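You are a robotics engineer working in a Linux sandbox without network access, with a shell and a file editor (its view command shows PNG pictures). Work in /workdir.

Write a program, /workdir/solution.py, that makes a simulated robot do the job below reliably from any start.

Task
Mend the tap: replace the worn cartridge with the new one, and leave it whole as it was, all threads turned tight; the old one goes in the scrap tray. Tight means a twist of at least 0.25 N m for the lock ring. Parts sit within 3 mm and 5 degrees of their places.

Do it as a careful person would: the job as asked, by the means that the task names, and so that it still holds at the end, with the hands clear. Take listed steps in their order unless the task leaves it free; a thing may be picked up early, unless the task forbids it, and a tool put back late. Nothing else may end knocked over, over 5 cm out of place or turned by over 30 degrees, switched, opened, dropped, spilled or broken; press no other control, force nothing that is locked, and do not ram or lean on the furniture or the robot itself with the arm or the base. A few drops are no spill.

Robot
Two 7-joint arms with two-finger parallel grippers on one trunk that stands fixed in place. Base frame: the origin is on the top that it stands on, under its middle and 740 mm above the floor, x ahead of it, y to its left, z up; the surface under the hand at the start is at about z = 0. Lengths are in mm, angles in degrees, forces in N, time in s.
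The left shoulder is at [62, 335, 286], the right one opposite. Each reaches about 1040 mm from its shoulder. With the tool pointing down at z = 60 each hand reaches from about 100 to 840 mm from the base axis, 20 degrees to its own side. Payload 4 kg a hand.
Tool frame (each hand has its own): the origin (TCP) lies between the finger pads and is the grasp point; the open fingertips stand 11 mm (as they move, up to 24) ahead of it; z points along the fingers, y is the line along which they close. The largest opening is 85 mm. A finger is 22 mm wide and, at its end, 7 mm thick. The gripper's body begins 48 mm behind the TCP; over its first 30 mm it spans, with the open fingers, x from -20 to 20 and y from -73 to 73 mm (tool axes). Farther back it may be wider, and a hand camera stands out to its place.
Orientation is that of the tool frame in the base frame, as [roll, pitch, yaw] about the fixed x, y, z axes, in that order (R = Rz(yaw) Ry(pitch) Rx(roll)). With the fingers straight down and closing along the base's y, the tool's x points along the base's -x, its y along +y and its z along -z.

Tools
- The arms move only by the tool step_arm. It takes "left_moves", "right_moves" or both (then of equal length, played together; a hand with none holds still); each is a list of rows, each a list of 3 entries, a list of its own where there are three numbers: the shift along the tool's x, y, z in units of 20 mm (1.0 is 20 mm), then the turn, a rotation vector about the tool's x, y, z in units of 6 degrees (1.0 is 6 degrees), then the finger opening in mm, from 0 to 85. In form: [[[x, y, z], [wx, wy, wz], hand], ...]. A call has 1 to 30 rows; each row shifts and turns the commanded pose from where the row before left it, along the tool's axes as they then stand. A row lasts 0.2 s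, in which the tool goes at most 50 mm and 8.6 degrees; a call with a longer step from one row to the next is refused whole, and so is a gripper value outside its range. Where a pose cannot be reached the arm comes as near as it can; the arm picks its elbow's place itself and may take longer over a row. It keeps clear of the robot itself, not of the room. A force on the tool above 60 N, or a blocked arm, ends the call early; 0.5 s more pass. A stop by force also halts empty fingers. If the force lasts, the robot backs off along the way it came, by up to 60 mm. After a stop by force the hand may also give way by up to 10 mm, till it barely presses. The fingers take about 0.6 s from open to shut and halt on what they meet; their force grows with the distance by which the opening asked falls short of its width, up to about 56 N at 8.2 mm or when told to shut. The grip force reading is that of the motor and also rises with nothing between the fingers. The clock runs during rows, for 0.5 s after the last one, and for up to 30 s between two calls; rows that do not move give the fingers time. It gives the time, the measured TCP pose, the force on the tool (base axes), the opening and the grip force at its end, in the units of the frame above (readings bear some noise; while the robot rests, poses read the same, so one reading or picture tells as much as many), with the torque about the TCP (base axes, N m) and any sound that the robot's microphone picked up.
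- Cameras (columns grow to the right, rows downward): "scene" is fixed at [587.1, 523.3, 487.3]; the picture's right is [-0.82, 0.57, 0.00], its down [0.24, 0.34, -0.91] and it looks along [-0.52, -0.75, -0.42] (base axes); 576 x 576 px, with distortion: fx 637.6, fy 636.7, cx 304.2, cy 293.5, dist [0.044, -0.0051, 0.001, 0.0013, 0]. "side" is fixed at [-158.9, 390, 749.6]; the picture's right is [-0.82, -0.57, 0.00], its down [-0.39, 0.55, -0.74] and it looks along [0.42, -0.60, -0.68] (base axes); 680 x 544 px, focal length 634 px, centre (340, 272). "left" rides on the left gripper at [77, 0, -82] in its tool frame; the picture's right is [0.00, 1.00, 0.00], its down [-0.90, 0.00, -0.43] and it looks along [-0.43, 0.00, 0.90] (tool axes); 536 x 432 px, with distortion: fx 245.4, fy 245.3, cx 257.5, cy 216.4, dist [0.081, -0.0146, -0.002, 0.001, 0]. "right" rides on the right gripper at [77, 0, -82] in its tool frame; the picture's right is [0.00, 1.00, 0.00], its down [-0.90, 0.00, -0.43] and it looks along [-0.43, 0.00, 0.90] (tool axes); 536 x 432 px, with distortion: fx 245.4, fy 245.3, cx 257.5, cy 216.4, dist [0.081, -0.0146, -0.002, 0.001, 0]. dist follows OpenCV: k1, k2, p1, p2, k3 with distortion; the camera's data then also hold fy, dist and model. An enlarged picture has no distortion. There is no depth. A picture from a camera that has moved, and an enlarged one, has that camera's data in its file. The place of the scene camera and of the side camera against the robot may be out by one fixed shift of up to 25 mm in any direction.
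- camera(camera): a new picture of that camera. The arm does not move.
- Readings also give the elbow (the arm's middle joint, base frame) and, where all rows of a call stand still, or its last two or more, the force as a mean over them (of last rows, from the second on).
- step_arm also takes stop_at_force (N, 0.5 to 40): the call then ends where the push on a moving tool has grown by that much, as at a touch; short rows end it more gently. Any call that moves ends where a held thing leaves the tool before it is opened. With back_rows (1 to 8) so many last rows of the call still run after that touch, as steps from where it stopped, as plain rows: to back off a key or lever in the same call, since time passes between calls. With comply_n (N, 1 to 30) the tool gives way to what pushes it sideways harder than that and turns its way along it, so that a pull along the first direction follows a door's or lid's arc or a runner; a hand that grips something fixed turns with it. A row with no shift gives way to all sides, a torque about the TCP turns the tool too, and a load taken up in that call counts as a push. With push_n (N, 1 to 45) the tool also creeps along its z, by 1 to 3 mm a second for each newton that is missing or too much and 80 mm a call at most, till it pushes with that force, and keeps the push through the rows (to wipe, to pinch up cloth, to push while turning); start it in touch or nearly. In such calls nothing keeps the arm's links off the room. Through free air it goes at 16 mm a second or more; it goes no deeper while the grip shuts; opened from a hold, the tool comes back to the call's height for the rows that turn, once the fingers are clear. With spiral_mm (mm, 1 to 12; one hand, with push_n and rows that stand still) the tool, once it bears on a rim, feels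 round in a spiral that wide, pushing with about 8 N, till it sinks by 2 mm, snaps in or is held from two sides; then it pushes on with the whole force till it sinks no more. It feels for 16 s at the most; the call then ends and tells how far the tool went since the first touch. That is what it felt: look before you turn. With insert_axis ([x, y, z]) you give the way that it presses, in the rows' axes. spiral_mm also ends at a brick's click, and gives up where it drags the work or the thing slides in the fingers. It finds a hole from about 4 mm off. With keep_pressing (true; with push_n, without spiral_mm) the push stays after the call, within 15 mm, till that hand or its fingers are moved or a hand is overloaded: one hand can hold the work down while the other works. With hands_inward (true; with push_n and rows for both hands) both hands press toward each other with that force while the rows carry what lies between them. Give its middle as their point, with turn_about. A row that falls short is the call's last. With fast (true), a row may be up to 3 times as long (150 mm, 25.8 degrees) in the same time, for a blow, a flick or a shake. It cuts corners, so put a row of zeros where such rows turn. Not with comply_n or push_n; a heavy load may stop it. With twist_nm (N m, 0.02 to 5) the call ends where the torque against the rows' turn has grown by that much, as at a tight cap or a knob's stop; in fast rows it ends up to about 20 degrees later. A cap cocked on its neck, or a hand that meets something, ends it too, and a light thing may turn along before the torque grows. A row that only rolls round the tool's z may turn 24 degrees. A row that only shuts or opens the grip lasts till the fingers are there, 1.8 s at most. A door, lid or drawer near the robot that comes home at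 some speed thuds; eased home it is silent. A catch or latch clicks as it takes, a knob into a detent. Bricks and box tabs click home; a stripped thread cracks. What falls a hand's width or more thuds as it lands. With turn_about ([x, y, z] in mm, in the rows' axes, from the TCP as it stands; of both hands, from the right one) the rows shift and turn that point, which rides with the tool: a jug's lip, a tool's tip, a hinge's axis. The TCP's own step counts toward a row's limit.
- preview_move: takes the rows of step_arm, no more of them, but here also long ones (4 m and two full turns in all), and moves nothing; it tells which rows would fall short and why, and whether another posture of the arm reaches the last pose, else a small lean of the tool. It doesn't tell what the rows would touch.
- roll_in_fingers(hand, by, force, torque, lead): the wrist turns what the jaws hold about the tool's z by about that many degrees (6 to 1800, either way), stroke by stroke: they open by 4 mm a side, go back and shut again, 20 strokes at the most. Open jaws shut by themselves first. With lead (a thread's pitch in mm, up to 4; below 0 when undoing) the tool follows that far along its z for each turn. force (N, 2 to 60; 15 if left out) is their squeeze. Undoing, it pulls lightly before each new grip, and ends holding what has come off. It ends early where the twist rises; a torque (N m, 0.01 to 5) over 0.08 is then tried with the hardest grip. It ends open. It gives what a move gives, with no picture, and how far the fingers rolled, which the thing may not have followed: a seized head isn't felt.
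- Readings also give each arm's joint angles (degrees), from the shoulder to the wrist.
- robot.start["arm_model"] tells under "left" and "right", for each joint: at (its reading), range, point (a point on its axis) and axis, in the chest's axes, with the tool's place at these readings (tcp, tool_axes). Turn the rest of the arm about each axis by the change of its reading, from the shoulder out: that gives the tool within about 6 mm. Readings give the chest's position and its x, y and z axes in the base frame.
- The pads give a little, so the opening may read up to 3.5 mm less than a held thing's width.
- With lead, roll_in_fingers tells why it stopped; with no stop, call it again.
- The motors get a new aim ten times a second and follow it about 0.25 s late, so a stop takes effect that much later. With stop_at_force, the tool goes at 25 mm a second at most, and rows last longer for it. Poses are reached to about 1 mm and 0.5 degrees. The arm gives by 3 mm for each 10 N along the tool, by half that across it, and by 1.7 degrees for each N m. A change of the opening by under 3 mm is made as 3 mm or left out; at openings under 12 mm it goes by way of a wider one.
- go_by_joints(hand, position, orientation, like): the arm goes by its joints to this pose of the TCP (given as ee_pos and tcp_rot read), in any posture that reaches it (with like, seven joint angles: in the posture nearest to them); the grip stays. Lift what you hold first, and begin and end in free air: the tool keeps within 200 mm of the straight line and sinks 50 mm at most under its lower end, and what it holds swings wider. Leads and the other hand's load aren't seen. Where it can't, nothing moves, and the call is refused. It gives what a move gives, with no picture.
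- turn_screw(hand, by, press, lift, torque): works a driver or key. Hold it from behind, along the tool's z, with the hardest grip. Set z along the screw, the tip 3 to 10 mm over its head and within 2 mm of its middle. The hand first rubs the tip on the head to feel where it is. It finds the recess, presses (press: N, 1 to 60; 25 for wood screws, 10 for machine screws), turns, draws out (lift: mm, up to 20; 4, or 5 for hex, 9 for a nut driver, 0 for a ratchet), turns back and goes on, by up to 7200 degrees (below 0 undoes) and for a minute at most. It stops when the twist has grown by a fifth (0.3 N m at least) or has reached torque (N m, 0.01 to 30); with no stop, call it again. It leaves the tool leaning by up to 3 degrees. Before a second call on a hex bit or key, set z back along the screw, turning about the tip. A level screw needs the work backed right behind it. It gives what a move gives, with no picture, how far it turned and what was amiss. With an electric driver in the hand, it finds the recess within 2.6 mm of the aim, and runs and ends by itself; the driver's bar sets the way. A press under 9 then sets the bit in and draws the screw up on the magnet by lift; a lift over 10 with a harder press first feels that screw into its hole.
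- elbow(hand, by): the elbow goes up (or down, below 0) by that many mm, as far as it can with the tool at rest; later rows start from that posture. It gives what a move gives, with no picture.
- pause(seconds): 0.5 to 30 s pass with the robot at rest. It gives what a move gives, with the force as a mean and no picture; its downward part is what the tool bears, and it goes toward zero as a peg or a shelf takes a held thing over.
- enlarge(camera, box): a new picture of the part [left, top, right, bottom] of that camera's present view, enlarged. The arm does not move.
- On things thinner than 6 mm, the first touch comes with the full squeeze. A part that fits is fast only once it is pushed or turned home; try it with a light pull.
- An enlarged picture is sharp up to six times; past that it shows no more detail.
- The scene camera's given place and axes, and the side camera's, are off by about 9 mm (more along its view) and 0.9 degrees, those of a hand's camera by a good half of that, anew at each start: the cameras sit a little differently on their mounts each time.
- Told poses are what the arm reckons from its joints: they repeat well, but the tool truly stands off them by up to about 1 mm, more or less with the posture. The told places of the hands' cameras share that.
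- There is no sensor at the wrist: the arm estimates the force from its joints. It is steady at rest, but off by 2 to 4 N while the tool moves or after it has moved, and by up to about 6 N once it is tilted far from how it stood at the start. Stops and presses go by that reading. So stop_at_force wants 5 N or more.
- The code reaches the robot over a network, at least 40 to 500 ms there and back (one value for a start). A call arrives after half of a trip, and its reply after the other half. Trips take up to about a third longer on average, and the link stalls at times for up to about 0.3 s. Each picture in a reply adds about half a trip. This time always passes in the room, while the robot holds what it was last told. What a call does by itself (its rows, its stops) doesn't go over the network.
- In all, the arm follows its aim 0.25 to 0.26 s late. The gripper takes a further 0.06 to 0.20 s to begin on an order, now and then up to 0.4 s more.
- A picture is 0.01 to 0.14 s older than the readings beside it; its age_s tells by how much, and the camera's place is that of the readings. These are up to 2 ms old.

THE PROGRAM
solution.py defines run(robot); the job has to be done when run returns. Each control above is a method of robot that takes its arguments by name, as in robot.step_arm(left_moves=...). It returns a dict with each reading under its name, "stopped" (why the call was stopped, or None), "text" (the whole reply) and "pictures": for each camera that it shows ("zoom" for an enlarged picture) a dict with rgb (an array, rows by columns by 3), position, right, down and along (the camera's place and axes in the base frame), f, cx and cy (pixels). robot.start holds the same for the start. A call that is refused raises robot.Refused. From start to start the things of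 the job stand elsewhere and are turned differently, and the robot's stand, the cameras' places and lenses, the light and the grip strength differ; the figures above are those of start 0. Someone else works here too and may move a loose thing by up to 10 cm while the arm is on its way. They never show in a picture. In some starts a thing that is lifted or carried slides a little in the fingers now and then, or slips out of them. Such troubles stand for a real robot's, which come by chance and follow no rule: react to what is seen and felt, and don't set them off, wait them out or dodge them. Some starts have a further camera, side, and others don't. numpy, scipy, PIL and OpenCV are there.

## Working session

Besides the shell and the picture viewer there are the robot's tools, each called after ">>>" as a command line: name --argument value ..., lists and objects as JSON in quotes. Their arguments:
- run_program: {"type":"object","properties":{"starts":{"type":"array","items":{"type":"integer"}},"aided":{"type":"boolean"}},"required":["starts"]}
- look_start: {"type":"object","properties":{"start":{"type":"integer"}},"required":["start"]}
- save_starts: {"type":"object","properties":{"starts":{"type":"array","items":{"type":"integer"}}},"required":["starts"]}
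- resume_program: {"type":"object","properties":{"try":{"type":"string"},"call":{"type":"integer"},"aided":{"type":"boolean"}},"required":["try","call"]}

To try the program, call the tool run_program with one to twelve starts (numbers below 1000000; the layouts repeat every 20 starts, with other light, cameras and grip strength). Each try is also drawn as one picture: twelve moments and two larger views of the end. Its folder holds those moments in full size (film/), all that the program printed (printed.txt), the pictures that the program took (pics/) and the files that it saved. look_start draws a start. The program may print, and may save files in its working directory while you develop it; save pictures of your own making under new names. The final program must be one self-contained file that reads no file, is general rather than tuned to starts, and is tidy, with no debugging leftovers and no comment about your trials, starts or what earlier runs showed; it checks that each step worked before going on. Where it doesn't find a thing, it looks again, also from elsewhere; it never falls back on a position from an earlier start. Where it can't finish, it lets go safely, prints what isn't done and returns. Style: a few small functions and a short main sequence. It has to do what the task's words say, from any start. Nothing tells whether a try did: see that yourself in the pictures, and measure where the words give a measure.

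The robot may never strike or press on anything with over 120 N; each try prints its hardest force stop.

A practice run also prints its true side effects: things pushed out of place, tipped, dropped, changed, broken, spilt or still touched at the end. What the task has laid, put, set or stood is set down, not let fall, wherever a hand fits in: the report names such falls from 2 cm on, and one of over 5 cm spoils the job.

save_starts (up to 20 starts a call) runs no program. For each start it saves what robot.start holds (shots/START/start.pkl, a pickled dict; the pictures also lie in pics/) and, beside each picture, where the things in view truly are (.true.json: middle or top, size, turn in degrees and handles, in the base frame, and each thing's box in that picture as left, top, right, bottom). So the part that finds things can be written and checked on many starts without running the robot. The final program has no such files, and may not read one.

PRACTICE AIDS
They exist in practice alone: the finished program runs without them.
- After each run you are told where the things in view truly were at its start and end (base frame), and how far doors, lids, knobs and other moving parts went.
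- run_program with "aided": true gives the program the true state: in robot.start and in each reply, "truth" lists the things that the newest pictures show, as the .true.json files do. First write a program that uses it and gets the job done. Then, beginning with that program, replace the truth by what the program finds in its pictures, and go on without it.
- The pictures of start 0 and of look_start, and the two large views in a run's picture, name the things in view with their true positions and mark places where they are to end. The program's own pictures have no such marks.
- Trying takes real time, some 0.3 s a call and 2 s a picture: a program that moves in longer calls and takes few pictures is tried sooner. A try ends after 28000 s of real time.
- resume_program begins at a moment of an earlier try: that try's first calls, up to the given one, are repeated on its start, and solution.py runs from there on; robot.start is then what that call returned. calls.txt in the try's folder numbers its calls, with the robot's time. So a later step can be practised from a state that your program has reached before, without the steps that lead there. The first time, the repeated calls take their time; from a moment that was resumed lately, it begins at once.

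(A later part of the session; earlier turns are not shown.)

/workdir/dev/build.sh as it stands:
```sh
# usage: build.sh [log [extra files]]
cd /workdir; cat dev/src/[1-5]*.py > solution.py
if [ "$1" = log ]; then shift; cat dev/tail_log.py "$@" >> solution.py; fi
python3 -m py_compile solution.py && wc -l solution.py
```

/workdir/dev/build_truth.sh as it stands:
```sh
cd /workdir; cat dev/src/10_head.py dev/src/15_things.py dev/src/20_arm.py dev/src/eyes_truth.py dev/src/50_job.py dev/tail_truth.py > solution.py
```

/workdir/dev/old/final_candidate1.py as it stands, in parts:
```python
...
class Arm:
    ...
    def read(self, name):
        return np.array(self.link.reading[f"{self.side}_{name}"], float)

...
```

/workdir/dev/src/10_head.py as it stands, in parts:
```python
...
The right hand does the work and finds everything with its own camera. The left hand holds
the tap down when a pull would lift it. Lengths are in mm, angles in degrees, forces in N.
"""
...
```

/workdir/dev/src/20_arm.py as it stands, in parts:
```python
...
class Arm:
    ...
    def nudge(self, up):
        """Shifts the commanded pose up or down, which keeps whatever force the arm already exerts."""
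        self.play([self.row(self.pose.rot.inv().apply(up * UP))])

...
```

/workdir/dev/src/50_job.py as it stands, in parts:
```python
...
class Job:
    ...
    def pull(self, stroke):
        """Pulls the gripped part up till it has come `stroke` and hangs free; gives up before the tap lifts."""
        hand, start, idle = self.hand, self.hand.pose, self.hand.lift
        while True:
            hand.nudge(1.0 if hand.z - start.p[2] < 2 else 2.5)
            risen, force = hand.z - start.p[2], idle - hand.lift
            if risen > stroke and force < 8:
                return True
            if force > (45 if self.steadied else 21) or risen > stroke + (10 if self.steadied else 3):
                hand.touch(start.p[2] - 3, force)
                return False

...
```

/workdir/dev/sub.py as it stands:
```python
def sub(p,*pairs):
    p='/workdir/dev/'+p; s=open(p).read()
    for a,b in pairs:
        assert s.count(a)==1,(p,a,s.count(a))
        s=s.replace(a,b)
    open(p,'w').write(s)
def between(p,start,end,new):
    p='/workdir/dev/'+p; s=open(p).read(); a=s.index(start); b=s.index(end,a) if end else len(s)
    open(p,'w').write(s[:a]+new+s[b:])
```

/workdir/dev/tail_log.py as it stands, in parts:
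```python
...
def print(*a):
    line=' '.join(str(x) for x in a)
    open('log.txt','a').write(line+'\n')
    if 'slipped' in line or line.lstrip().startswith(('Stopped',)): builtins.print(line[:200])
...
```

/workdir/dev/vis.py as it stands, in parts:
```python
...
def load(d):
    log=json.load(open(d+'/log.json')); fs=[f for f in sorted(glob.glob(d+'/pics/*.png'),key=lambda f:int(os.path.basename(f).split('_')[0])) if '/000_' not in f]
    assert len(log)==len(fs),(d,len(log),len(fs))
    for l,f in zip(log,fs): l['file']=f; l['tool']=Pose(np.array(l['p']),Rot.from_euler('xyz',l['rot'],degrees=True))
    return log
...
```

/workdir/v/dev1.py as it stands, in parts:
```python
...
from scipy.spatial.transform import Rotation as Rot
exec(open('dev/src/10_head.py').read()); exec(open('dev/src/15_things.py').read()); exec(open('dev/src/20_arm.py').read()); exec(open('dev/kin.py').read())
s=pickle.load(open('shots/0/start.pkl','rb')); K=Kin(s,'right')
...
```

View /workdir/v/z318.png

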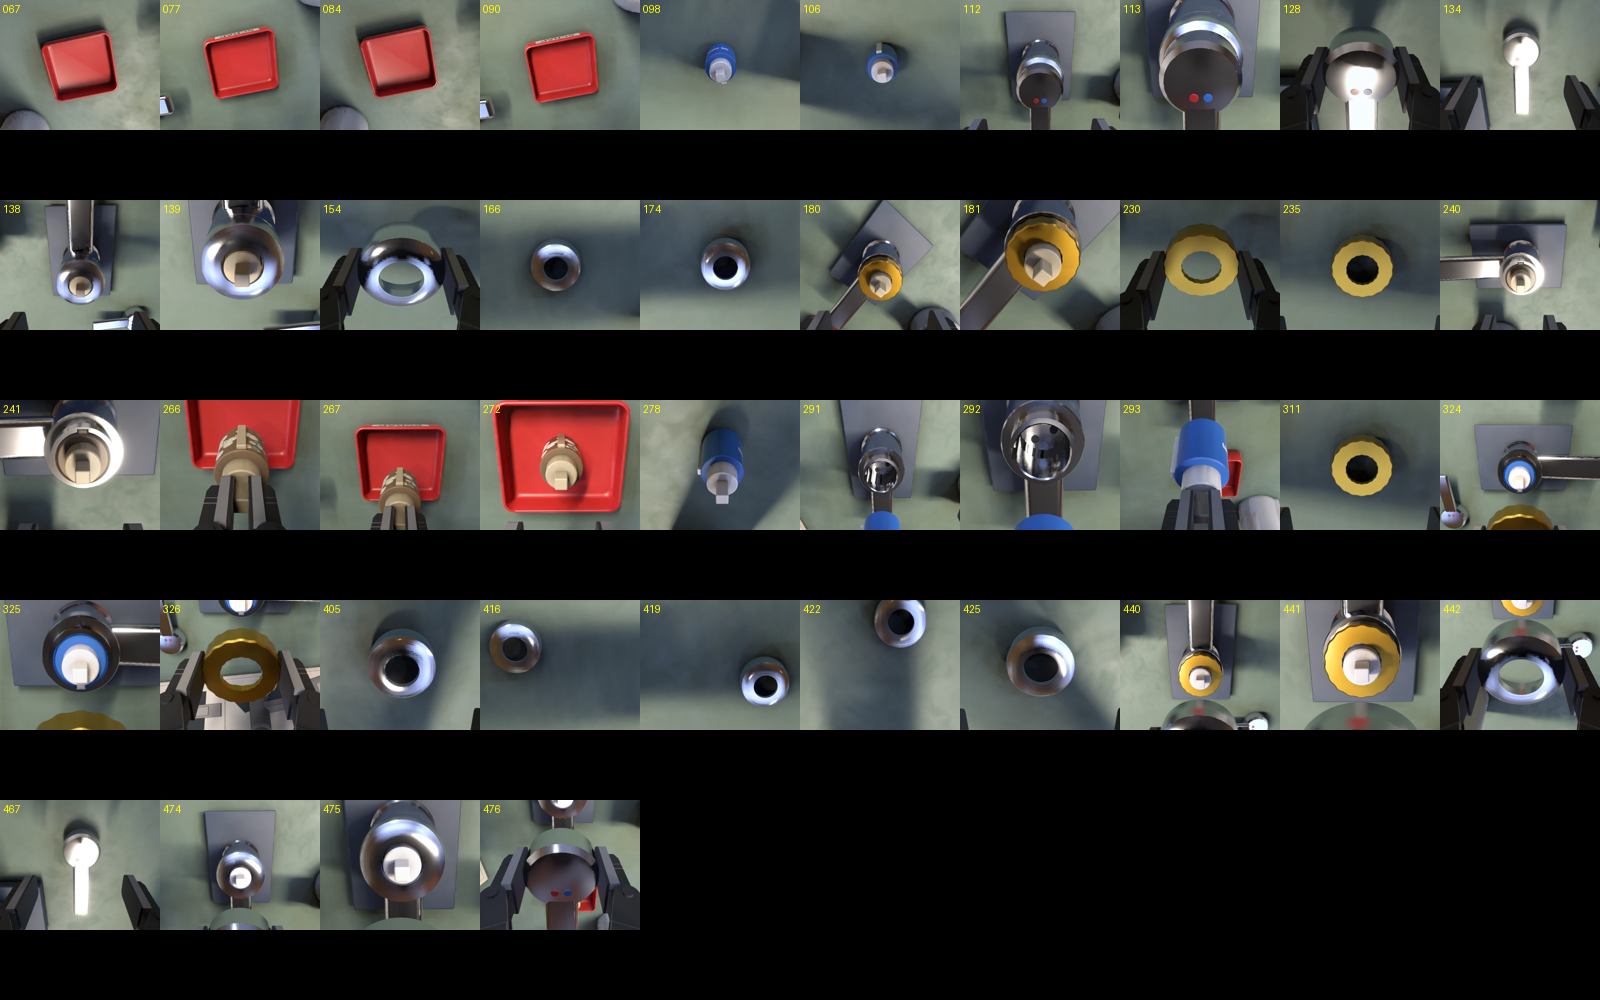

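```bash
cd /workdir && cat > solution.py <<'EOF'
def run(robot):
    r = robot.start
    print(r.get("stopped"))
    print([l for l in r["text"].split("\n") if not l.startswith(("left", "chest"))])
EOF
```

```text
(no output)
```

>>> resume_program --try "043_start318" --call 301 --aided true

```text
start 318: the program ran to its end; ended at 625 s after 0 calls; force stops 1, the hardest at 62 N; side effects: faucet ring is still touched; picture: runs/045_start318/film.png
truly, at the start (base frame, mm): new cartridge middle [234.0, -319.0, 36.0], turned 14.0 degrees; dome cover middle [190.0, -50.0, 110.0], turned -90.0 degrees; tap lever middle [190.0, -16.0, 144.0], turned -90.0 degrees; faucet scrap top [170.0, 195.0, 4.0], turned -90.0 degrees; leaflet middle [480.0, -25.0, 133.0], turned -83.0 degrees; tap body middle [190.0, -22.0, 55.0], turned -90.0 degrees; scrap tray middle [170.0, 195.0, 15.0], turned -90.0 degrees
truly, at the end (base frame, mm): new cartridge middle [191.0, -50.0, 106.0], turned -90.0 degrees; lock ring middle [190.0, -50.0, 113.0], turned -130.0 degrees; dome cover middle [347.0, -401.0, 12.0], turned -91.0 degrees; tap lever middle [267.0, -181.0, 18.0], turned 0.0 degrees; worn cartridge middle [169.0, 195.0, 40.0], turned 90.0 degrees; faucet scrap top [170.0, 195.0, 4.0], turned -90.0 degrees; tap body middle [190.0, -22.0, 55.0], turned -90.0 degrees; scrap tray middle [170.0, 195.0, 15.0], turned -90.0 degrees; leaflet middle [480.0, -25.0, 133.0], turned -83.0 degrees
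stopped in row 10 (right hand): the torque grew by the amount asked; the commanded pose is now the measured one
['time_s: 624.8', 'right_ee_pos: [189.9, -50.2, 128.7]', 'right_tcp_rot: [-179.9, 0.0, 73.1]', 'right_wrist_force: [0.3, 0.6, -0.1]', 'right_torque: [-0.25, 0.02, 0.02]', 'right_opening: 50.4', 'right_finger_force: 47.4', 'right_joint angles: [81.6, 16.8, 20.8, 127.1, -9.9, 37.6, 19.3]', 'right_elbow: [84.0, -208.9, 688.0]', "right joints allow a turn about the tool's z of: [240.0, -250.0]", 'stops so far: 1, the hardest at 62 N', 'stopped in row 10 (right hand): the torque grew by the amount asked; the commanded pose is now the measured one']
```

>>> resume_program --try "043_start318" --call 267 --aided true

```text
start 318: the program ran to its end; ended at 567 s after 0 calls; force stops 1, the hardest at 62 N; side effects: faucet cartridge is still touched; picture: runs/046_start318/film.png
truly, at the start (base frame, mm): new cartridge middle [234.0, -319.0, 36.0], turned 14.0 degrees; dome cover middle [190.0, -50.0, 110.0], turned -90.0 degrees; tap lever middle [190.0, -16.0, 144.0], turned -90.0 degrees; faucet scrap top [170.0, 195.0, 4.0], turned -90.0 degrees; leaflet middle [480.0, -25.0, 133.0], turned -83.0 degrees; tap body middle [190.0, -22.0, 55.0], turned -90.0 degrees; scrap tray middle [170.0, 195.0, 15.0], turned -90.0 degrees
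truly, at the end (base frame, mm): new cartridge middle [191.0, -50.0, 106.0], turned -90.0 degrees; lock ring middle [461.0, -421.0, 8.0], turned -113.0 degrees; dome cover middle [347.0, -401.0, 12.0], turned -91.0 degrees; tap lever middle [267.0, -181.0, 18.0], turned 0.0 degrees; worn cartridge middle [169.0, 195.0, 40.0], turned 90.0 degrees; faucet scrap top [170.0, 195.0, 4.0], turned -90.0 degrees; tap body middle [190.0, -22.0, 55.0], turned -90.0 degrees; scrap tray middle [170.0, 195.0, 15.0], turned -90.0 degrees; leaflet middle [480.0, -25.0, 133.0], turned -83.0 degrees
stopped in row 5 (right hand): the force on the tool changed by as much as was asked; the commanded pose now lies on the row's line, as far along as the tool got
['time_s: 566.8', 'right_ee_pos: [190.3, -57.6, 150.4]', 'right_tcp_rot: [-179.4, 20.4, -90.0]', 'right_wrist_force: [-0.8, -0.7, 2.6]', 'right_torque: [-0.14, 0.18, 0.05]', 'right_opening: 14.0', 'right_finger_force: 0.3', 'right_joint angles: [49.8, 5.2, -2.3, 142.1, -36.9, 19.7, -108.6]', 'right_elbow: [89.0, -303.9, 705.0]', "right joints allow a turn about the tool's z of: [70.0, -360.0]", 'stops so far: 1, the hardest at 62 N', "stopped in row 5 (right hand): the force on the tool changed by as much as was asked; the commanded pose now lies on the row's line, as far along as the tool got"]
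```

```bash
cd /workdir && grep -h -A6 "^fit.*" runs/04[014]_*/log.txt | grep -E "stop_at_force': (25|40)" | cut -c1-120 | head -40
```

```text
    753.6 {'stop_at_force': 25} [289.8  -0.4 149.8] 0 [-1.1 -0.8  0.2] 0.01
    756.7 {'stop_at_force': 25} [289.2   0.4 148.7] 0 [-1.1  1.   2.5] 0.13
    716.2 {'stop_at_force': 25} [239.3   0.3 152.8] 0 [ 0.3 -0.4  1.6] 0.06
    719.1 {'stop_at_force': 25} [239.3   0.1 149.2] 0 [ 0.  -0.6  3.4] -0.12
    737.3 {'stop_at_force': 25} [240.2  51.3 150. ] 0 [ 2.6 -2.   2.1] -0.02
    740.1 {'stop_at_force': 25} [239.6  51.2 149.4] 0 [ 2.8 -1.6  2.8] 0.09
    691.4 {'stop_at_force': 25} [291.   49.7 149.4] -1 [-2.1  0.   1.3] 0.06
    678.5 {'stop_at_force': 25} [204.5 -50.3 152.8] 0 [0.  0.5 1.8] -0.09
    681.9 {'stop_at_force': 25} [205.7 -50.2 148.5] 0 [-0.7  0.5  3.5] -0.05
    783.8 {'stop_at_force': 25} [ 243.5 -150.1  152.3] -1 [ 1.5 -0.9  2.8] 0.07
    786.9 {'stop_at_force': 25} [ 243.4 -149.6  150.3] -1 [1.1 0.1 4. ] 0.08
    726.8 {'stop_at_force': 25} [ 290.9 -138.8  152.2] 90 [-0.8 -0.4  1.4] 0.37
    729.9 {'stop_at_force': 25} [ 290.5 -137.   149.6] 90 [-1.4  3.   4.7] 0.22
    711.1 {'stop_at_force': 25} [ 189.9 -101.4  150.3] 90 [-1.   0.8  2. ] 0.1
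    801.6 {'stop_at_force': 25} [ 191.6 -148.9  150.6] 0 [-1.7  0.9  2.9] 0.08
    804.7 {'stop_at_force': 25} [ 192.1 -148.1  149.5] 0 [-1.3 -0.6  2.4] -0.04
    452.5 {'stop_at_force': 25} [288.5  -0.5 149.3] 0 [ 0.6 -1.2  1.3] -0.16
    455.2 {'stop_at_force': 25} [288.6  -0.2 149.2] 0 [ 0.7 -1.9  2.2] -0.01
    522.7 {'stop_at_force': 25} [189.3 -56.6 153.5] -90 [-1.1 -1.1  0. ] 0.08
```

>>> resume_program --try "043_start318" --call 265 --aided true

```text
start 318: the program ran to its end; ended at 564 s after 0 calls; force stops 1, the hardest at 62 N; side effects: faucet cartridge is still touched; picture: runs/047_start318/film.png
truly, at the start (base frame, mm): new cartridge middle [234.0, -319.0, 36.0], turned 14.0 degrees; dome cover middle [190.0, -50.0, 110.0], turned -90.0 degrees; tap lever middle [190.0, -16.0, 144.0], turned -90.0 degrees; faucet scrap top [170.0, 195.0, 4.0], turned -90.0 degrees; leaflet middle [480.0, -25.0, 133.0], turned -83.0 degrees; tap body middle [190.0, -22.0, 55.0], turned -90.0 degrees; scrap tray middle [170.0, 195.0, 15.0], turned -90.0 degrees
truly, at the end (base frame, mm): new cartridge middle [191.0, -50.0, 106.0], turned -90.0 degrees; lock ring middle [461.0, -421.0, 8.0], turned -113.0 degrees; dome cover middle [347.0, -401.0, 12.0], turned -91.0 degrees; tap lever middle [267.0, -181.0, 18.0], turned 0.0 degrees; worn cartridge middle [169.0, 195.0, 40.0], turned 90.0 degrees; faucet scrap top [170.0, 195.0, 4.0], turned -90.0 degrees; tap body middle [190.0, -22.0, 55.0], turned -90.0 degrees; scrap tray middle [170.0, 195.0, 15.0], turned -90.0 degrees; leaflet middle [480.0, -25.0, 133.0], turned -83.0 degrees
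stopped in row 11 (right hand): the force on the tool changed by as much as was asked; the commanded pose now lies on the row's line, as far along as the tool got
['time_s: 563.8', 'right_ee_pos: [189.6, -56.8, 152.3]', 'right_tcp_rot: [-179.3, 20.0, -90.0]', 'right_wrist_force: [-1.4, 0.5, -0.1]', 'right_torque: [0.08, -0.13, 0.06]', 'right_opening: 8.7', 'right_finger_force: 47.6', 'right_joint angles: [50.9, 4.9, -1.8, 141.6, -34.5, 20.3, -111.6]', 'right_elbow: [87.0, -305.9, 705.0]', "right joints allow a turn about the tool's z of: [70.0, -360.0]", 'stops so far: 1, the hardest at 62 N', "stopped in row 11 (right hand): the force on the tool changed by as much as was asked; the commanded pose now lies on the row's line, as far along as the tool got"]
```

>>> resume_program --try "043_start318" --call 130 --aided true

```text
start 318: the program ran to its end; ended at 309 s after 0 calls; force stops 1, the hardest at 62 N; side effects: faucet dome is still touched; picture: runs/048_start318/film.png
truly, at the start (base frame, mm): new cartridge middle [234.0, -319.0, 36.0], turned 14.0 degrees; dome cover middle [190.0, -50.0, 110.0], turned -90.0 degrees; tap lever middle [190.0, -16.0, 144.0], turned -90.0 degrees; faucet scrap top [170.0, 195.0, 4.0], turned -90.0 degrees; leaflet middle [480.0, -25.0, 133.0], turned -83.0 degrees; tap body middle [190.0, -22.0, 55.0], turned -90.0 degrees; scrap tray middle [170.0, 195.0, 15.0], turned -90.0 degrees
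truly, at the end (base frame, mm): new cartridge middle [234.0, -319.0, 36.0], turned 14.0 degrees; lock ring middle [190.0, -50.0, 107.0], turned -90.0 degrees; dome cover middle [348.0, -401.0, 12.0], turned -91.0 degrees; tap lever middle [267.0, -181.0, 18.0], turned 0.0 degrees; worn cartridge middle [191.0, -50.0, 105.0], turned -90.0 degrees; faucet scrap top [170.0, 195.0, 4.0], turned -90.0 degrees; small enamel tin middle [600.0, -570.0, 36.0], turned -77.0 degrees; tap body middle [190.0, -22.0, 55.0], turned -90.0 degrees; leaflet middle [480.0, -25.0, 133.0], turned -83.0 degrees
stopped in row 1 (right hand): the force on the tool passed its limit at 62 N (the readings are from after the stop); the commanded pose is now the measured one
['time_s: 309.2', 'right_ee_pos: [341.7, -400.5, 47.8]', 'right_tcp_rot: [179.9, 0.1, 89.5]', 'right_wrist_force: [-1.4, 0.1, 6.8]', 'right_torque: [-0.24, -0.02, 0.05]', 'right_opening: 0.0', 'right_finger_force: 35.8', 'right_joint angles: [-14.1, 27.9, 0.2, 134.9, 0.0, 17.0, 103.8]', 'right_elbow: [250.0, -382.9, 658.0]', "right joints allow a turn about the tool's z of: [360.0, -150.0]", 'stops so far: 1, the hardest at 62 N', 'stopped in row 1 (right hand): the force on the tool passed its limit at 62 N (the readings are from after the stop); the commanded pose is now the measured one']
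```

```bash
cd /workdir && cp dev/old/final_candidate1.py solution.py && python3 - <<'EOF'
import json,glob,numpy as np
for d in sorted(glob.glob('runs/03[379]_*')+glob.glob('runs/04[014]_*')):
    try: log=json.load(open(d+'/log.json'))
    except Exception: continue
    seq=[];last=None
    for l in log:
        t=l['truth'].get('tap body')
        if l['tag']=='measure_tap:tap' and t:
            key=(len(l['fitted']),bool(l['load']))
            if key!=last: seq.append((key,np.array(t['centre'][:2],float)))
            last=key
    st=open(d+'/log.txt').read().count('\nsteady')
    steps=[np.linalg.norm(b[1]-a[1]) for a,b in zip(seq,seq[1:])]
    print(d[5:],'steadied',st,' '.join(f'{s:.1f}' for s in steps),'total %.1f'%np.linalg.norm(seq[-1][1]-seq[0][1]))
EOF
```

```text
033_start200 steadied 0 0.0 0.0 1.0 0.0 0.0 1.0 0.0 total 1.4
033_start201 steadied 0 0.0 0.0 0.0 0.0 0.0 0.0 0.0 total 0.0
033_start202 steadied 0 0.0 0.0 0.0 0.0 total 0.0
033_start203 steadied 1 2.0 0.0 0.0 0.0 0.0 0.0 0.0 total 2.0
033_start204 steadied 0 0.0 0.0 0.0 0.0 0.0 0.0 0.0 total 0.0
033_start205 steadied 0 0.0 0.0 0.0 0.0 0.0 0.0 0.0 total 0.0
033_start206 steadied 0 1.4 0.0 0.0 0.0 0.0 0.0 0.0 total 1.4
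033_start207 steadied 0 0.0 0.0 1.0 0.0 0.0 0.0 0.0 total 1.0
033_start208 steadied 0 1.0 0.0 1.0 0.0 0.0 0.0 0.0 total 2.0
033_start209 steadied 0 0.0 0.0 1.4 0.0 0.0 0.0 0.0 total 1.4
033_start210 steadied 0 0.0 0.0 0.0 0.0 0.0 0.0 0.0 total 0.0
033_start211 steadied 0 0.0 0.0 0.0 0.0 0.0 0.0 0.0 total 0.0
037_start202 steadied 0 0.0 0.0 1.0 total 1.0
037_start212 steadied 0 1.4 0.0 1.4 0.0 0.0 0.0 0.0 total 2.8
037_start213 steadied 0 3.2 0.0 0.0 0.0 0.0 0.0 0.0 total 3.2
037_start214 steadied 0 1.0 0.0 0.0 0.0 0.0 0.0 0.0 total 1.0
037_start215 steadied 0 3.6 0.0 0.0 0.0 0.0 1.0 1.0 total 3.6
037_start216 steadied 0 0.0 0.0 0.0 0.0 0.0 0.0 0.0 total 0.0
037_start217 steadied 0 1.4 0.0 0.0 0.0 0.0 0.0 0.0 total 1.4
037_start218 steadied 0 1.0 0.0 0.0 0.0 0.0 1.0 0.0 total 0.0
037_start219 steadied 1 2.2 0.0 2.8 0.0 0.0 0.0 0.0 total 5.0
037_start222 steadied 0 0.0 0.0 0.0 0.0 0.0 0.0 0.0 total 0.0
037_start227 steadied 0 1.0 0.0 1.0 0.0 0.0 1.0 0.0 total 1.0
037_start230 steadied 1 3.6 0.0 1.0 0.0 0.0 0.0 0.0 total 4.5
039_start202 steadied 0 0.0 0.0 0.0 0.0 0.0 0.0 0.0 total 0.0
039_start240 steadied 0 0.0 0.0 0.0 0.0 0.0 0.0 0.0 total 0.0
039_start241 steadied 0 0.0 0.0 0.0 0.0 0.0 0.0 0.0 total 0.0
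039_start243 steadied 1 2.2 0.0 0.0 0.0 0.0 0.0 0.0 total 2.2
039_start245 steadied 0 0.0 1.0 2.2 0.0 0.0 0.0 0.0 total 2.8
039_start248 steadied 0 1.4 0.0 1.0 0.0 0.0 0.0 0.0 total 1.0
039_start250 steadied 0 2.0 0.0 0.0 2.0 0.0 0.0 0.0 total 4.0
039_start252 steadied 0 0.0 0.0 0.0 0.0 0.0 0.0 0.0 total 0.0
039_start255 steadied 1 1.0 0.0 0.0 0.0 0.0 0.0 0.0 total 1.0
039_start256 steadied 0 0.0 0.0 0.0 0.0 0.0 0.0 0.0 total 0.0
039_start258 steadied 0 0.0 0.0 0.0 0.0 0.0 1.0 0.0 total 1.0
039_start259 steadied 1 2.8 0.0 1.4 0.0 0.0 0.0 0.0 total 4.2
040_start266 steadied 3 0.0 0.0 0.0 0.0 0.0 0.0 0.0 total 0.0
040_start271 steadied 3 0.0 0.0 0.0 0.0 0.0 0.0 0.0 total 0.0
040_start275 steadied 3 0.0 0.0 0.0 0.0 0.0 0.0 0.0 total 0.0
040_start279 steadied 3 0.0 0.0 1.0 total 1.0
041_start261 steadied 3 0.0 0.0 0.0 1.0 0.0 0.0 0.0 total 1.0
041_start262 steadied 3 0.0 0.0 1.4 0.0 0.0 1.0 0.0 total 1.0
041_start265 steadied 3 0.0 1.0 1.0 0.0 0.0 0.0 0.0 total 1.4
041_start267 steadied 3 0.0 0.0 1.0 0.0 0.0 0.0 0.0 total 1.0
041_start272 steadied 3 0.0 0.0 1.4 0.0 0.0 0.0 0.0 total 1.4
041_start279 steadied 3 0.0 0.0 0.0 0.0 0.0 0.0 0.0 total 0.0
044_start314 steadied 0 1.0 0.0 1.0 0.0 0.0 0.0 0.0 total 1.4
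044_start318 steadied 0 0.0 0.0 0.0 0.0 1.0 1.4 0.0 total 1.0
```

```bash
cd /workdir && python3 - <<'EOF'
import sys; sys.path.insert(0,'dev')
from sub import *
sub('src/50_job.py',('(45 if self.steadied else 21)','(45 if self.steadied else 14)'),
('gives up before the tap lifts.','gives up before the tap slides.'))
sub('src/10_head.py',('when a pull would lift it.','when a pull would shift it.'))
EOF
cat > dev/tail_pull.py <<'EOF'

_pull=Job.pull
def pull(self,stroke):
    hand=self.hand; idle=hand.lift; fs=[]; nudge=hand.nudge
    def n(up): nudge(up); fs.append(round(idle-hand.lift))
    hand.nudge=n; name=hand.grip.part.name
    try: r=_pull(self,stroke)
    finally: del hand.nudge
    print('   PULL',name,'steadied',self.steadied,r,fs); return r
Job.pull=pull
EOF
bash dev/build.sh log dev/tail_pull.py; awk 'length>120' dev/src/*.py
```

```text
1647 solution.py
```

>>> run_program --starts '[283,284,288,289,290,293,294,295,296,298]' --aided true

```text
start 283: the program ran to its end; ended at 996 s after 488 calls; force stops 0; side effects: none; picture: runs/049_start283/film.png
truly, at the start (base frame, mm): new cartridge middle [172.0, 71.0, 36.0], turned 109.0 degrees; dome cover middle [290.0, 50.0, 110.0], turned -90.0 degrees; tap lever middle [290.0, 84.0, 144.0], turned -90.0 degrees; faucet scrap top [270.0, 295.0, 4.0], turned -90.0 degrees; leaflet middle [522.0, 46.0, 133.0], turned -106.0 degrees; tap body middle [290.0, 78.0, 55.0], turned -90.0 degrees; scrap tray middle [270.0, 295.0, 15.0], turned -90.0 degrees
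truly, at the end (base frame, mm): new cartridge middle [292.0, 51.0, 105.0], turned -91.0 degrees; dome cover middle [290.0, 50.0, 110.0], turned -92.0 degrees; tap lever middle [289.0, 84.0, 144.0], turned -88.0 degrees; worn cartridge middle [270.0, 297.0, 40.0], turned -1.0 degrees; faucet scrap top [270.0, 295.0, 4.0], turned -90.0 degrees; tap body middle [290.0, 78.0, 55.0], turned -90.0 degrees; leaflet middle [522.0, 46.0, 133.0], turned -106.0 degrees; scrap tray middle [270.0, 295.0, 15.0], turned -90.0 degrees

start 284: the program ran to its end; ended at 991 s after 496 calls; force stops 0; side effects: none; picture: runs/049_start284/film.png
truly, at the start (base frame, mm): new cartridge middle [386.0, -212.0, 36.0], turned 88.0 degrees; dome cover middle [290.0, -50.0, 110.0], turned -90.0 degrees; tap lever middle [290.0, -16.0, 144.0], turned -90.0 degrees; faucet scrap top [270.0, 195.0, 4.0], turned -90.0 degrees; leaflet middle [571.0, -15.0, 133.0], turned -102.0 degrees; scrap tray middle [270.0, 195.0, 15.0], turned -90.0 degrees; tap body middle [290.0, -22.0, 55.0], turned -90.0 degrees
truly, at the end (base frame, mm): new cartridge middle [292.0, -50.0, 105.0], turned -90.0 degrees; dome cover middle [290.0, -50.0, 110.0], turned -90.0 degrees; tap lever middle [289.0, -16.0, 144.0], turned -88.0 degrees; worn cartridge middle [270.0, 196.0, 40.0], turned 0.0 degrees; faucet scrap top [270.0, 195.0, 4.0], turned -90.0 degrees; tap body middle [290.0, -22.0, 55.0], turned -90.0 degrees; leaflet middle [571.0, -15.0, 133.0], turned -102.0 degrees; scrap tray middle [270.0, 195.0, 15.0], turned -90.0 degrees
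the new cartridge slipped out of the fingers

start 288: the program ran to its end; ended at 896 s after 451 calls; force stops 0; side effects: none; picture: runs/049_start288/film.png
truly, at the start (base frame, mm): new cartridge middle [256.0, -310.0, 36.0], turned -26.0 degrees; dome cover middle [240.0, -150.0, 110.0], turned -90.0 degrees; tap lever middle [240.0, -116.0, 144.0], turned -90.0 degrees; faucet scrap top [220.0, 95.0, 4.0], turned -90.0 degrees; leaflet middle [451.0, -51.0, 133.0], turned -90.0 degrees; tap body middle [240.0, -122.0, 55.0], turned -90.0 degrees
truly, at the end (base frame, mm): new cartridge middle [241.0, -150.0, 105.0], turned -90.0 degrees; dome cover middle [240.0, -151.0, 110.0], turned -90.0 degrees; tap lever middle [240.0, -117.0, 144.0], turned -90.0 degrees; worn cartridge middle [220.0, 96.0, 40.0], turned 0.0 degrees; faucet scrap top [220.0, 95.0, 4.0], turned -90.0 degrees; tap body middle [240.0, -123.0, 55.0], turned -90.0 degrees; leaflet middle [451.0, -51.0, 133.0], turned -90.0 degrees; scrap tray middle [220.0, 95.0, 15.0], turned -90.0 degrees

start 289: the program ran to its end; ended at 875 s after 437 calls; force stops 0; side effects: none; picture: runs/049_start289/film.png
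truly, at the start (base frame, mm): new cartridge middle [209.0, -233.0, 36.0], turned 121.0 degrees; dome cover middle [290.0, -50.0, 110.0], turned -90.0 degrees; tap lever middle [290.0, -16.0, 144.0], turned -90.0 degrees; faucet scrap top [270.0, 195.0, 4.0], turned -90.0 degrees; leaflet middle [531.0, 50.0, 133.0], turned -93.0 degrees; tap body middle [290.0, -22.0, 55.0], turned -90.0 degrees; scrap tray middle [270.0, 195.0, 15.0], turned -90.0 degrees
truly, at the end (base frame, mm): new cartridge middle [292.0, -50.0, 105.0], turned -91.0 degrees; lock ring middle [291.0, -50.0, 107.0], turned -26.0 degrees; dome cover middle [291.0, -50.0, 110.0], turned -90.0 degrees; tap lever middle [291.0, -17.0, 144.0], turned -91.0 degrees; worn cartridge middle [270.0, 194.0, 40.0], turned 0.0 degrees; faucet scrap top [270.0, 195.0, 4.0], turned -90.0 degrees; tap body middle [291.0, -22.0, 55.0], turned -90.0 degrees; leaflet middle [531.0, 50.0, 133.0], turned -93.0 degrees; scrap tray middle [270.0, 195.0, 15.0], turned -90.0 degrees
the new cartridge slipped out of the fingers

start 290: the program ran to its end; ended at 1192 s after 467 calls; force stops 0; side effects: faucet lever on the floor; picture: runs/049_start290/film.png
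truly, at the start (base frame, mm): new cartridge middle [78.0, -175.0, 36.0], turned 115.0 degrees; dome cover middle [240.0, -100.0, 110.0], turned -90.0 degrees; tap lever middle [240.0, -66.0, 144.0], turned -90.0 degrees; faucet scrap top [220.0, 145.0, 4.0], turned -90.0 degrees; leaflet middle [508.0, -186.0, 133.0], turned -93.0 degrees; tap body middle [240.0, -72.0, 55.0], turned -90.0 degrees; scrap tray middle [220.0, 145.0, 15.0], turned -90.0 degrees
truly, at the end (base frame, mm): new cartridge middle [78.0, -175.0, 36.0], turned 115.0 degrees; lock ring middle [240.0, -100.0, 107.0], turned -90.0 degrees; dome cover middle [240.0, -100.0, 110.0], turned -90.0 degrees; tap lever middle [727.0, -497.0, -728.0], turned -102.0 degrees; worn cartridge middle [241.0, -100.0, 105.0], turned -90.0 degrees; faucet scrap top [220.0, 145.0, 4.0], turned -90.0 degrees; tap body middle [240.0, -72.0, 55.0], turned -90.0 degrees; leaflet middle [508.0, -186.0, 133.0], turned -93.0 degrees; scrap tray middle [220.0, 145.0, 15.0], turned -90.0 degrees
the lever slipped out of the fingers
Stopped: the lever cannot be found. Not done: park the lever, park the dome, park the lock ring, scrap the worn cartridge, fit the new cartridge, fit the lock ring, fit the dome, fit the lever

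start 293: the program ran to its end; ended at 974 s after 492 calls; force stops 0; side effects: none; picture: runs/049_start293/film.png
truly, at the start (base frame, mm): new cartridge middle [175.0, -78.0, 36.0], turned 125.0 degrees; dome cover middle [290.0, 50.0, 110.0], turned -90.0 degrees; tap lever middle [290.0, 84.0, 144.0], turned -90.0 degrees; faucet scrap top [270.0, 295.0, 4.0], turned -90.0 degrees; leaflet middle [562.0, 160.0, 133.0], turned -105.0 degrees; tap body middle [290.0, 78.0, 55.0], turned -90.0 degrees; scrap tray middle [270.0, 295.0, 15.0], turned -90.0 degrees
truly, at the end (base frame, mm): new cartridge middle [292.0, 51.0, 105.0], turned -90.0 degrees; dome cover middle [290.0, 50.0, 110.0], turned -90.0 degrees; tap lever middle [290.0, 84.0, 144.0], turned -89.0 degrees; worn cartridge middle [270.0, 296.0, 40.0], turned 1.0 degrees; faucet scrap top [270.0, 295.0, 4.0], turned -90.0 degrees; tap body middle [290.0, 78.0, 55.0], turned -90.0 degrees; leaflet middle [562.0, 160.0, 133.0], turned -105.0 degrees; scrap tray middle [270.0, 295.0, 15.0], turned -90.0 degrees

start 294: the program ran to its end; ended at 842 s after 428 calls; force stops 0; side effects: none; picture: runs/049_start294/film.png
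truly, at the start (base frame, mm): new cartridge middle [433.0, -124.0, 36.0], turned -37.0 degrees; dome cover middle [290.0, 0.0, 110.0], turned -90.0 degrees; tap lever middle [290.0, 34.0, 144.0], turned -90.0 degrees; faucet scrap top [270.0, 245.0, 4.0], turned -90.0 degrees; scrap tray middle [270.0, 245.0, 15.0], turned -90.0 degrees; tap body middle [290.0, 28.0, 55.0], turned -90.0 degrees; leaflet middle [637.0, 92.0, 133.0], turned -82.0 degrees
truly, at the end (base frame, mm): new cartridge middle [292.0, 0.0, 105.0], turned -90.0 degrees; lock ring middle [290.0, 0.0, 107.0], turned -159.0 degrees; dome cover middle [290.0, 0.0, 110.0], turned -88.0 degrees; tap lever middle [290.0, 34.0, 144.0], turned -89.0 degrees; worn cartridge middle [269.0, 247.0, 40.0], turned 0.0 degrees; faucet scrap top [270.0, 245.0, 4.0], turned -90.0 degrees; tap body middle [290.0, 28.0, 55.0], turned -90.0 degrees; scrap tray middle [270.0, 245.0, 15.0], turned -90.0 degrees; leaflet middle [637.0, 92.0, 133.0], turned -82.0 degrees

start 295: the program ran to its end; ended at 993 s after 503 calls; force stops 0; side effects: none; picture: runs/049_start295/film.png
truly, at the start (base frame, mm): new cartridge middle [273.0, -88.0, 36.0], turned -11.0 degrees; dome cover middle [240.0, 50.0, 110.0], turned -90.0 degrees; tap lever middle [240.0, 84.0, 144.0], turned -90.0 degrees; faucet scrap top [220.0, 295.0, 4.0], turned -90.0 degrees; leaflet middle [418.0, -26.0, 133.0], turned -91.0 degrees; tap body middle [240.0, 78.0, 55.0], turned -90.0 degrees; scrap tray middle [220.0, 295.0, 15.0], turned -90.0 degrees
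truly, at the end (base frame, mm): new cartridge middle [242.0, 51.0, 105.0], turned -90.0 degrees; dome cover middle [240.0, 50.0, 110.0], turned -90.0 degrees; tap lever middle [239.0, 84.0, 144.0], turned -88.0 degrees; worn cartridge middle [219.0, 274.0, 40.0], turned -1.0 degrees; faucet scrap top [220.0, 295.0, 4.0], turned -90.0 degrees; tap body middle [240.0, 78.0, 55.0], turned -90.0 degrees; leaflet middle [418.0, -26.0, 133.0], turned -91.0 degrees; scrap tray middle [220.0, 295.0, 15.0], turned -90.0 degrees

start 296: the program ran to its end; ended at 800 s after 417 calls; force stops 0; side effects: none; picture: runs/049_start296/film.png
truly, at the start (base frame, mm): new cartridge middle [123.0, -245.0, 36.0], turned -121.0 degrees; dome cover middle [240.0, 0.0, 110.0], turned -90.0 degrees; tap lever middle [240.0, 34.0, 144.0], turned -90.0 degrees; faucet scrap top [220.0, 245.0, 4.0], turned -90.0 degrees; leaflet middle [521.0, 75.0, 133.0], turned -93.0 degrees; tap body middle [240.0, 28.0, 55.0], turned -90.0 degrees; scrap tray middle [220.0, 245.0, 15.0], turned -90.0 degrees
truly, at the end (base frame, mm): new cartridge middle [242.0, 0.0, 105.0], turned -90.0 degrees; lock ring middle [240.0, 0.0, 107.0], turned -26.0 degrees; dome cover middle [240.0, 0.0, 110.0], turned -91.0 degrees; tap lever middle [239.0, 33.0, 144.0], turned -88.0 degrees; worn cartridge middle [220.0, 247.0, 40.0], turned 0.0 degrees; faucet scrap top [220.0, 245.0, 4.0], turned -90.0 degrees; tap body middle [240.0, 28.0, 55.0], turned -90.0 degrees; leaflet middle [521.0, 75.0, 133.0], turned -93.0 degrees; scrap tray middle [220.0, 245.0, 15.0], turned -90.0 degrees

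start 298: the program ran to its end; ended at 918 s after 478 calls; force stops 0; side effects: none; picture: runs/049_start298/film.png
truly, at the start (base frame, mm): new cartridge middle [234.0, -319.0, 36.0], turned 14.0 degrees; dome cover middle [190.0, -50.0, 110.0], turned -90.0 degrees; tap lever middle [190.0, -16.0, 144.0], turned -90.0 degrees; faucet scrap top [170.0, 195.0, 4.0], turned -90.0 degrees; leaflet middle [480.0, -25.0, 133.0], turned -83.0 degrees; small enamel tin middle [600.0, -570.0, 36.0], turned -77.0 degrees
truly, at the end (base frame, mm): new cartridge middle [190.0, -50.0, 105.0], turned -91.0 degrees; dome cover middle [189.0, -51.0, 110.0], turned -92.0 degrees; tap lever middle [188.0, -17.0, 144.0], turned -89.0 degrees; worn cartridge middle [167.0, 196.0, 40.0], turned 90.0 degrees; faucet scrap top [170.0, 195.0, 4.0], turned -90.0 degrees; tap body middle [189.0, -23.0, 55.0], turned -91.0 degrees; leaflet middle [480.0, -25.0, 133.0], turned -83.0 degrees; scrap tray middle [170.0, 195.0, 15.0], turned -90.0 degrees
```

```bash
cd /workdir; grep -h PULL runs/049_*/log.txt | cut -c1-120; echo; sed -n '/^take_off/,$p' runs/049_start290/log.txt | head -40 | cut -c1-250
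```

```text
   PULL lever steadied False False [3, 6, 9, 12, 15]
   PULL lever steadied True True [3, 5, 7, 9, 11, 13, 15, 16, 2]
   PULL dome steadied False True [0, 3, 6, 9, 1]
   PULL worn cartridge steadied False False [5, 9, 12, 13, 13, 14]
   PULL worn cartridge steadied True True [2, 4, 5, 8, 10, 12, 13, 15, 17, 19, 20, 21, 21, 21, 21, 13, 3]
   PULL lever steadied False False [1, 3, 5, 7, 10, 12, 14]
   PULL lever steadied True True [0, 2, 5, 7, 9, 12, 14, 17, 19, 21, 24, 1]
   PULL dome steadied False True [4, 0, 1, 2]
   PULL worn cartridge steadied False False [0, 3, 6, 10, 12, 13, 15]
   PULL worn cartridge steadied True True [2, 4, 6, 10, 13, 16, 19, 20, 21, 22, 20, 21, 21, 22, 14, 6, 6, 7]
   PULL lever steadied False False [4, 7, 11, 14]
   PULL lever steadied True True [3, 7, 10, 13, 17, 20, 3]
   PULL dome steadied False False [3, 6, 9, 11, 14]
   PULL dome steadied True True [3, 6, 9, 13, 16, 6]
   PULL worn cartridge steadied False True [6, 9, 8, 12, 11, 12, 11, 7, 7, 1, 2]
   PULL lever steadied False False [1, 3, 5, 8, 10, 12, 15]
   PULL lever steadied True True [0, 3, 5, 7, 10, 12, 14, 17, 19, 22, 3]
   PULL dome steadied False True [0, 3, 5, 8, 10, 12, 3]
   PULL worn cartridge steadied False True [0, 3, 5, 6, 8, 8, 9, 9, 5, 3, 3, 1, 2]
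   PULL lever steadied False True [1, 4, 7, 11, 14, 4]
   PULL lever steadied False False [0, 3, 6, 9, 12, 15]
   PULL lever steadied True True [2, 4, 6, 7, 10, 12, 14, 16, 17, 4]
   PULL dome steadied False True [0, 3, 6, 10, 1]
   PULL worn cartridge steadied False True [3, 6, 9, 10, 10, 12, 12, 12, 11, 8, 8, 1, 1]
   PULL lever steadied False False [0, 3, 6, 9, 12, 16]
   PULL lever steadied True True [2, 5, 8, 12, 15, 18, 21, 23, 25, 27, 4]
   PULL dome steadied False True [3, 6, 10, 0]
   PULL worn cartridge steadied False True [3, 10, 10, 10, 10, 5, 10, 7, 2, 3, 4]
   PULL lever steadied False False [3, 6, 10, 13, 16]
   PULL lever steadied True True [0, 3, 5, 7, 9, 12, 14, 16, 18, 20, 2]
   PULL dome steadied False True [0, 3, 6, 10, -1]
   PULL worn cartridge steadied False False [3, 7, 9, 11, 11, 12, 15]
   PULL worn cartridge steadied True True [2, 4, 6, 8, 11, 14, 18, 21, 21, 22, 22, 23, 23, 17, 8, 10, 9, 8, 8, 7]
   PULL lever steadied False False [3, 6, 10, 13, 16]
   PULL lever steadied True True [3, 6, 10, 13, 16, 18, 20, 2]
   PULL dome steadied False True [0, 2, 5, 7, 10, 0]
   PULL worn cartridge steadied False True [0, 3, 5, 5, 8, 9, 9, 10, 8, 5, 1, 0, 1]
   PULL lever steadied False False [4, 7, 11, 14, 17]
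   PULL lever steadied True True [0, 3, 5, 8, 11, 14, 16, 18, 21, 24, 26, 2]
   PULL dome steadied False True [0, 3, 6, 8, 1]
   PULL worn cartridge steadied False False [2, 5, 8, 10, 10, 15]
   PULL worn cartridge steadied True True [1, 4, 8, 11, 14, 17, 18, 17, 18, 18, 13, 13, 6, 5, 5]

take_off 182.5 call 57 lever
   measure_tap tap True 0.83 [240.1 -99.3   0.   89.6   0. ] err [ 0.1  0.7  0.  -0.4] cpu 0 pic 15
   heard pop 206.9
   PULL lever steadied False True [1, 4, 7, 11, 14, 4]
park 208.3 call 72
   heard thud 216.1
   !! 216.1 [ 280.4 -518.2  219.4] ['heard: thud', 'stopped (right hand): the held thing left the tool; the commanded pose is now the measured one']
   swing 216.1 [-37.0, 4.0, 4.0, 120.0, -0.0, 56.0, -49.0]
the lever slipped out of the fingers
retrieve 216.1 call 76 lever
   heard thud 217.9
   MOVED 217.9 tap lever [199.0, -747.0, 21.0] 120.0 -> [727.0, -497.0, -728.0] -102.0 174 hand [ 279.8 -519.2  258.9]
   inspect lever at [ 280.4 -518.2   12. ] 0.01 -140 [ 232.9 -499.5   16.3  143.3   93.3] TRUE [727.0, -497.0, -728.0] -102.0 tilt 174 cpu 13 pic 17
   swing 262.4 [59.0, 25.0, -2.0, 46.0, 0.0, 109.0, 30.0]
   swing 289.1 [31.0, 1.0, -23.0, 103.0, 0.0, 75.0, 82.0]
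   swing 293.7 [31.0, 1.0, -23.0, 103.0, 1.0, 76.0, 82.0]
   inspect lever at [ 269.9 -105.    20. ] 0.47 42 [267.7 -78.6  -4.3 -95.3  96.5] TRUE [727.0, -497.0, -728.0] -102.0 tilt 174 cpu 14 pic 23
   swing 321.5 [62.0, 2.0, -5.0, 102.0, 0.0, 76.0, -11.0]
   inspect lever at [176.1 -35.   20. ] 0.4 0 [ 192.7  -40.1   41.6 -142.3  107. ] TRUE [727.0, -497.0, -728.0] -102.0 tilt 174 cpu 14 pic 26
   swing 360.5 [52.0, -11.0, -1.0, 114.0, -0.0, 77.0, 80.0]
   inspect lever at [ 222.9 -175.    20. ] 0.41 4 [ 209.8 -145.7   11.3    4.8   75.6] TRUE [727.0, -497.0, -728.0] -102.0 tilt 174 cpu 15 pic 29
   swing 387.7 [74.0, 8.0, 0.0, 96.0, -0.0, 76.0, 61.0]
   swing 393.2 [89.0, 32.0, -1.0, 61.0, 1.0, 88.0, 147.0]
   swing 408.8 [52.0, -2.0, 11.0, 113.0, 1.0, 68.0, -0.0]
   swing 414.9 [-0.0, 5.0, 0.0, 107.0, 0.0, 68.0, -62.0]
   swing 428.5 [42.0, 2.0, -6.0, 110.0, -0.0, 68.0, 96.0]
   inspect lever at [ 88.9 365.   20. ] 0.46 12 [129.2 364.9   2.8  64.9  90.1] TRUE [727.0, -497.0, -728.0] -102.0 tilt 174 cpu 11 pic 32
   swing 455.6 [48.0, -2.0, 4.0, 106.0, -0.0, 76.0, -82.0]
   inspect lever at [240.1 -99.3 125. ] 0.47 41 [243.2 -94.9 124.7 104.2 146.4] TRUE [727.0, -497.0, -728.0] -102.0 tilt 174 cpu 15 pic 34
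   inspect lever at [240.4 -44.3 100. ] 0.51 65 [230.7  -1.2  96.2 -88.2 104.3] TRUE [727.0, -497.0, -728.0] -102.0 tilt 174 cpu 14 pic 37
   swing 534.3 [65.0, 10.0, -3.0, 93.0, 0.0, 77.0, 83.0]
   inspect lever at [240.7   0.7 112. ] 0.49 43 [ 231.1   -1.    93.8 -105.   106.6] TRUE [727.0, -497.0, -728.0] -102.0 tilt 174 cpu 14 pic 40
   swing 559.9 [26.0, -13.0, 1.0, 115.0, 0.0, 77.0, -53.0]
   swing 566.2 [-36.0, -2.0, 13.0, 106.0, 0.0, 76.0, -82.0]
   sweep lever [ 543. -308.]/90:0.52 [ 178. -751.]/172:0.48 [  64. -240.]/90:0.44 cpu 6 pic 44
   swing 594.3 [8.0, 8.0, -1.0, 103.0, -0.0, 69.0, 84.0]
   inspect lever at [ 542.5 -308.1   28. ] 0.41 5 [ 529.5 -268.2   44.4   59.1   85.5] TRUE [727.0, -497.0, -728.0] -102.0 tilt 174 cpu 14 pic 44
   swing 619.1 [-2.0, 0.0, 29.0, 104.0, -1.0, 75.0, -31.0]
   swing 626.3 [-79.0, 18.0, 1.0, 82.0, -0.0, 80.0, -84.0]
   swing 637.6 [-69.0, 18.0, 0.0, 82.0, -0.0, 79.0, 85.0]
```

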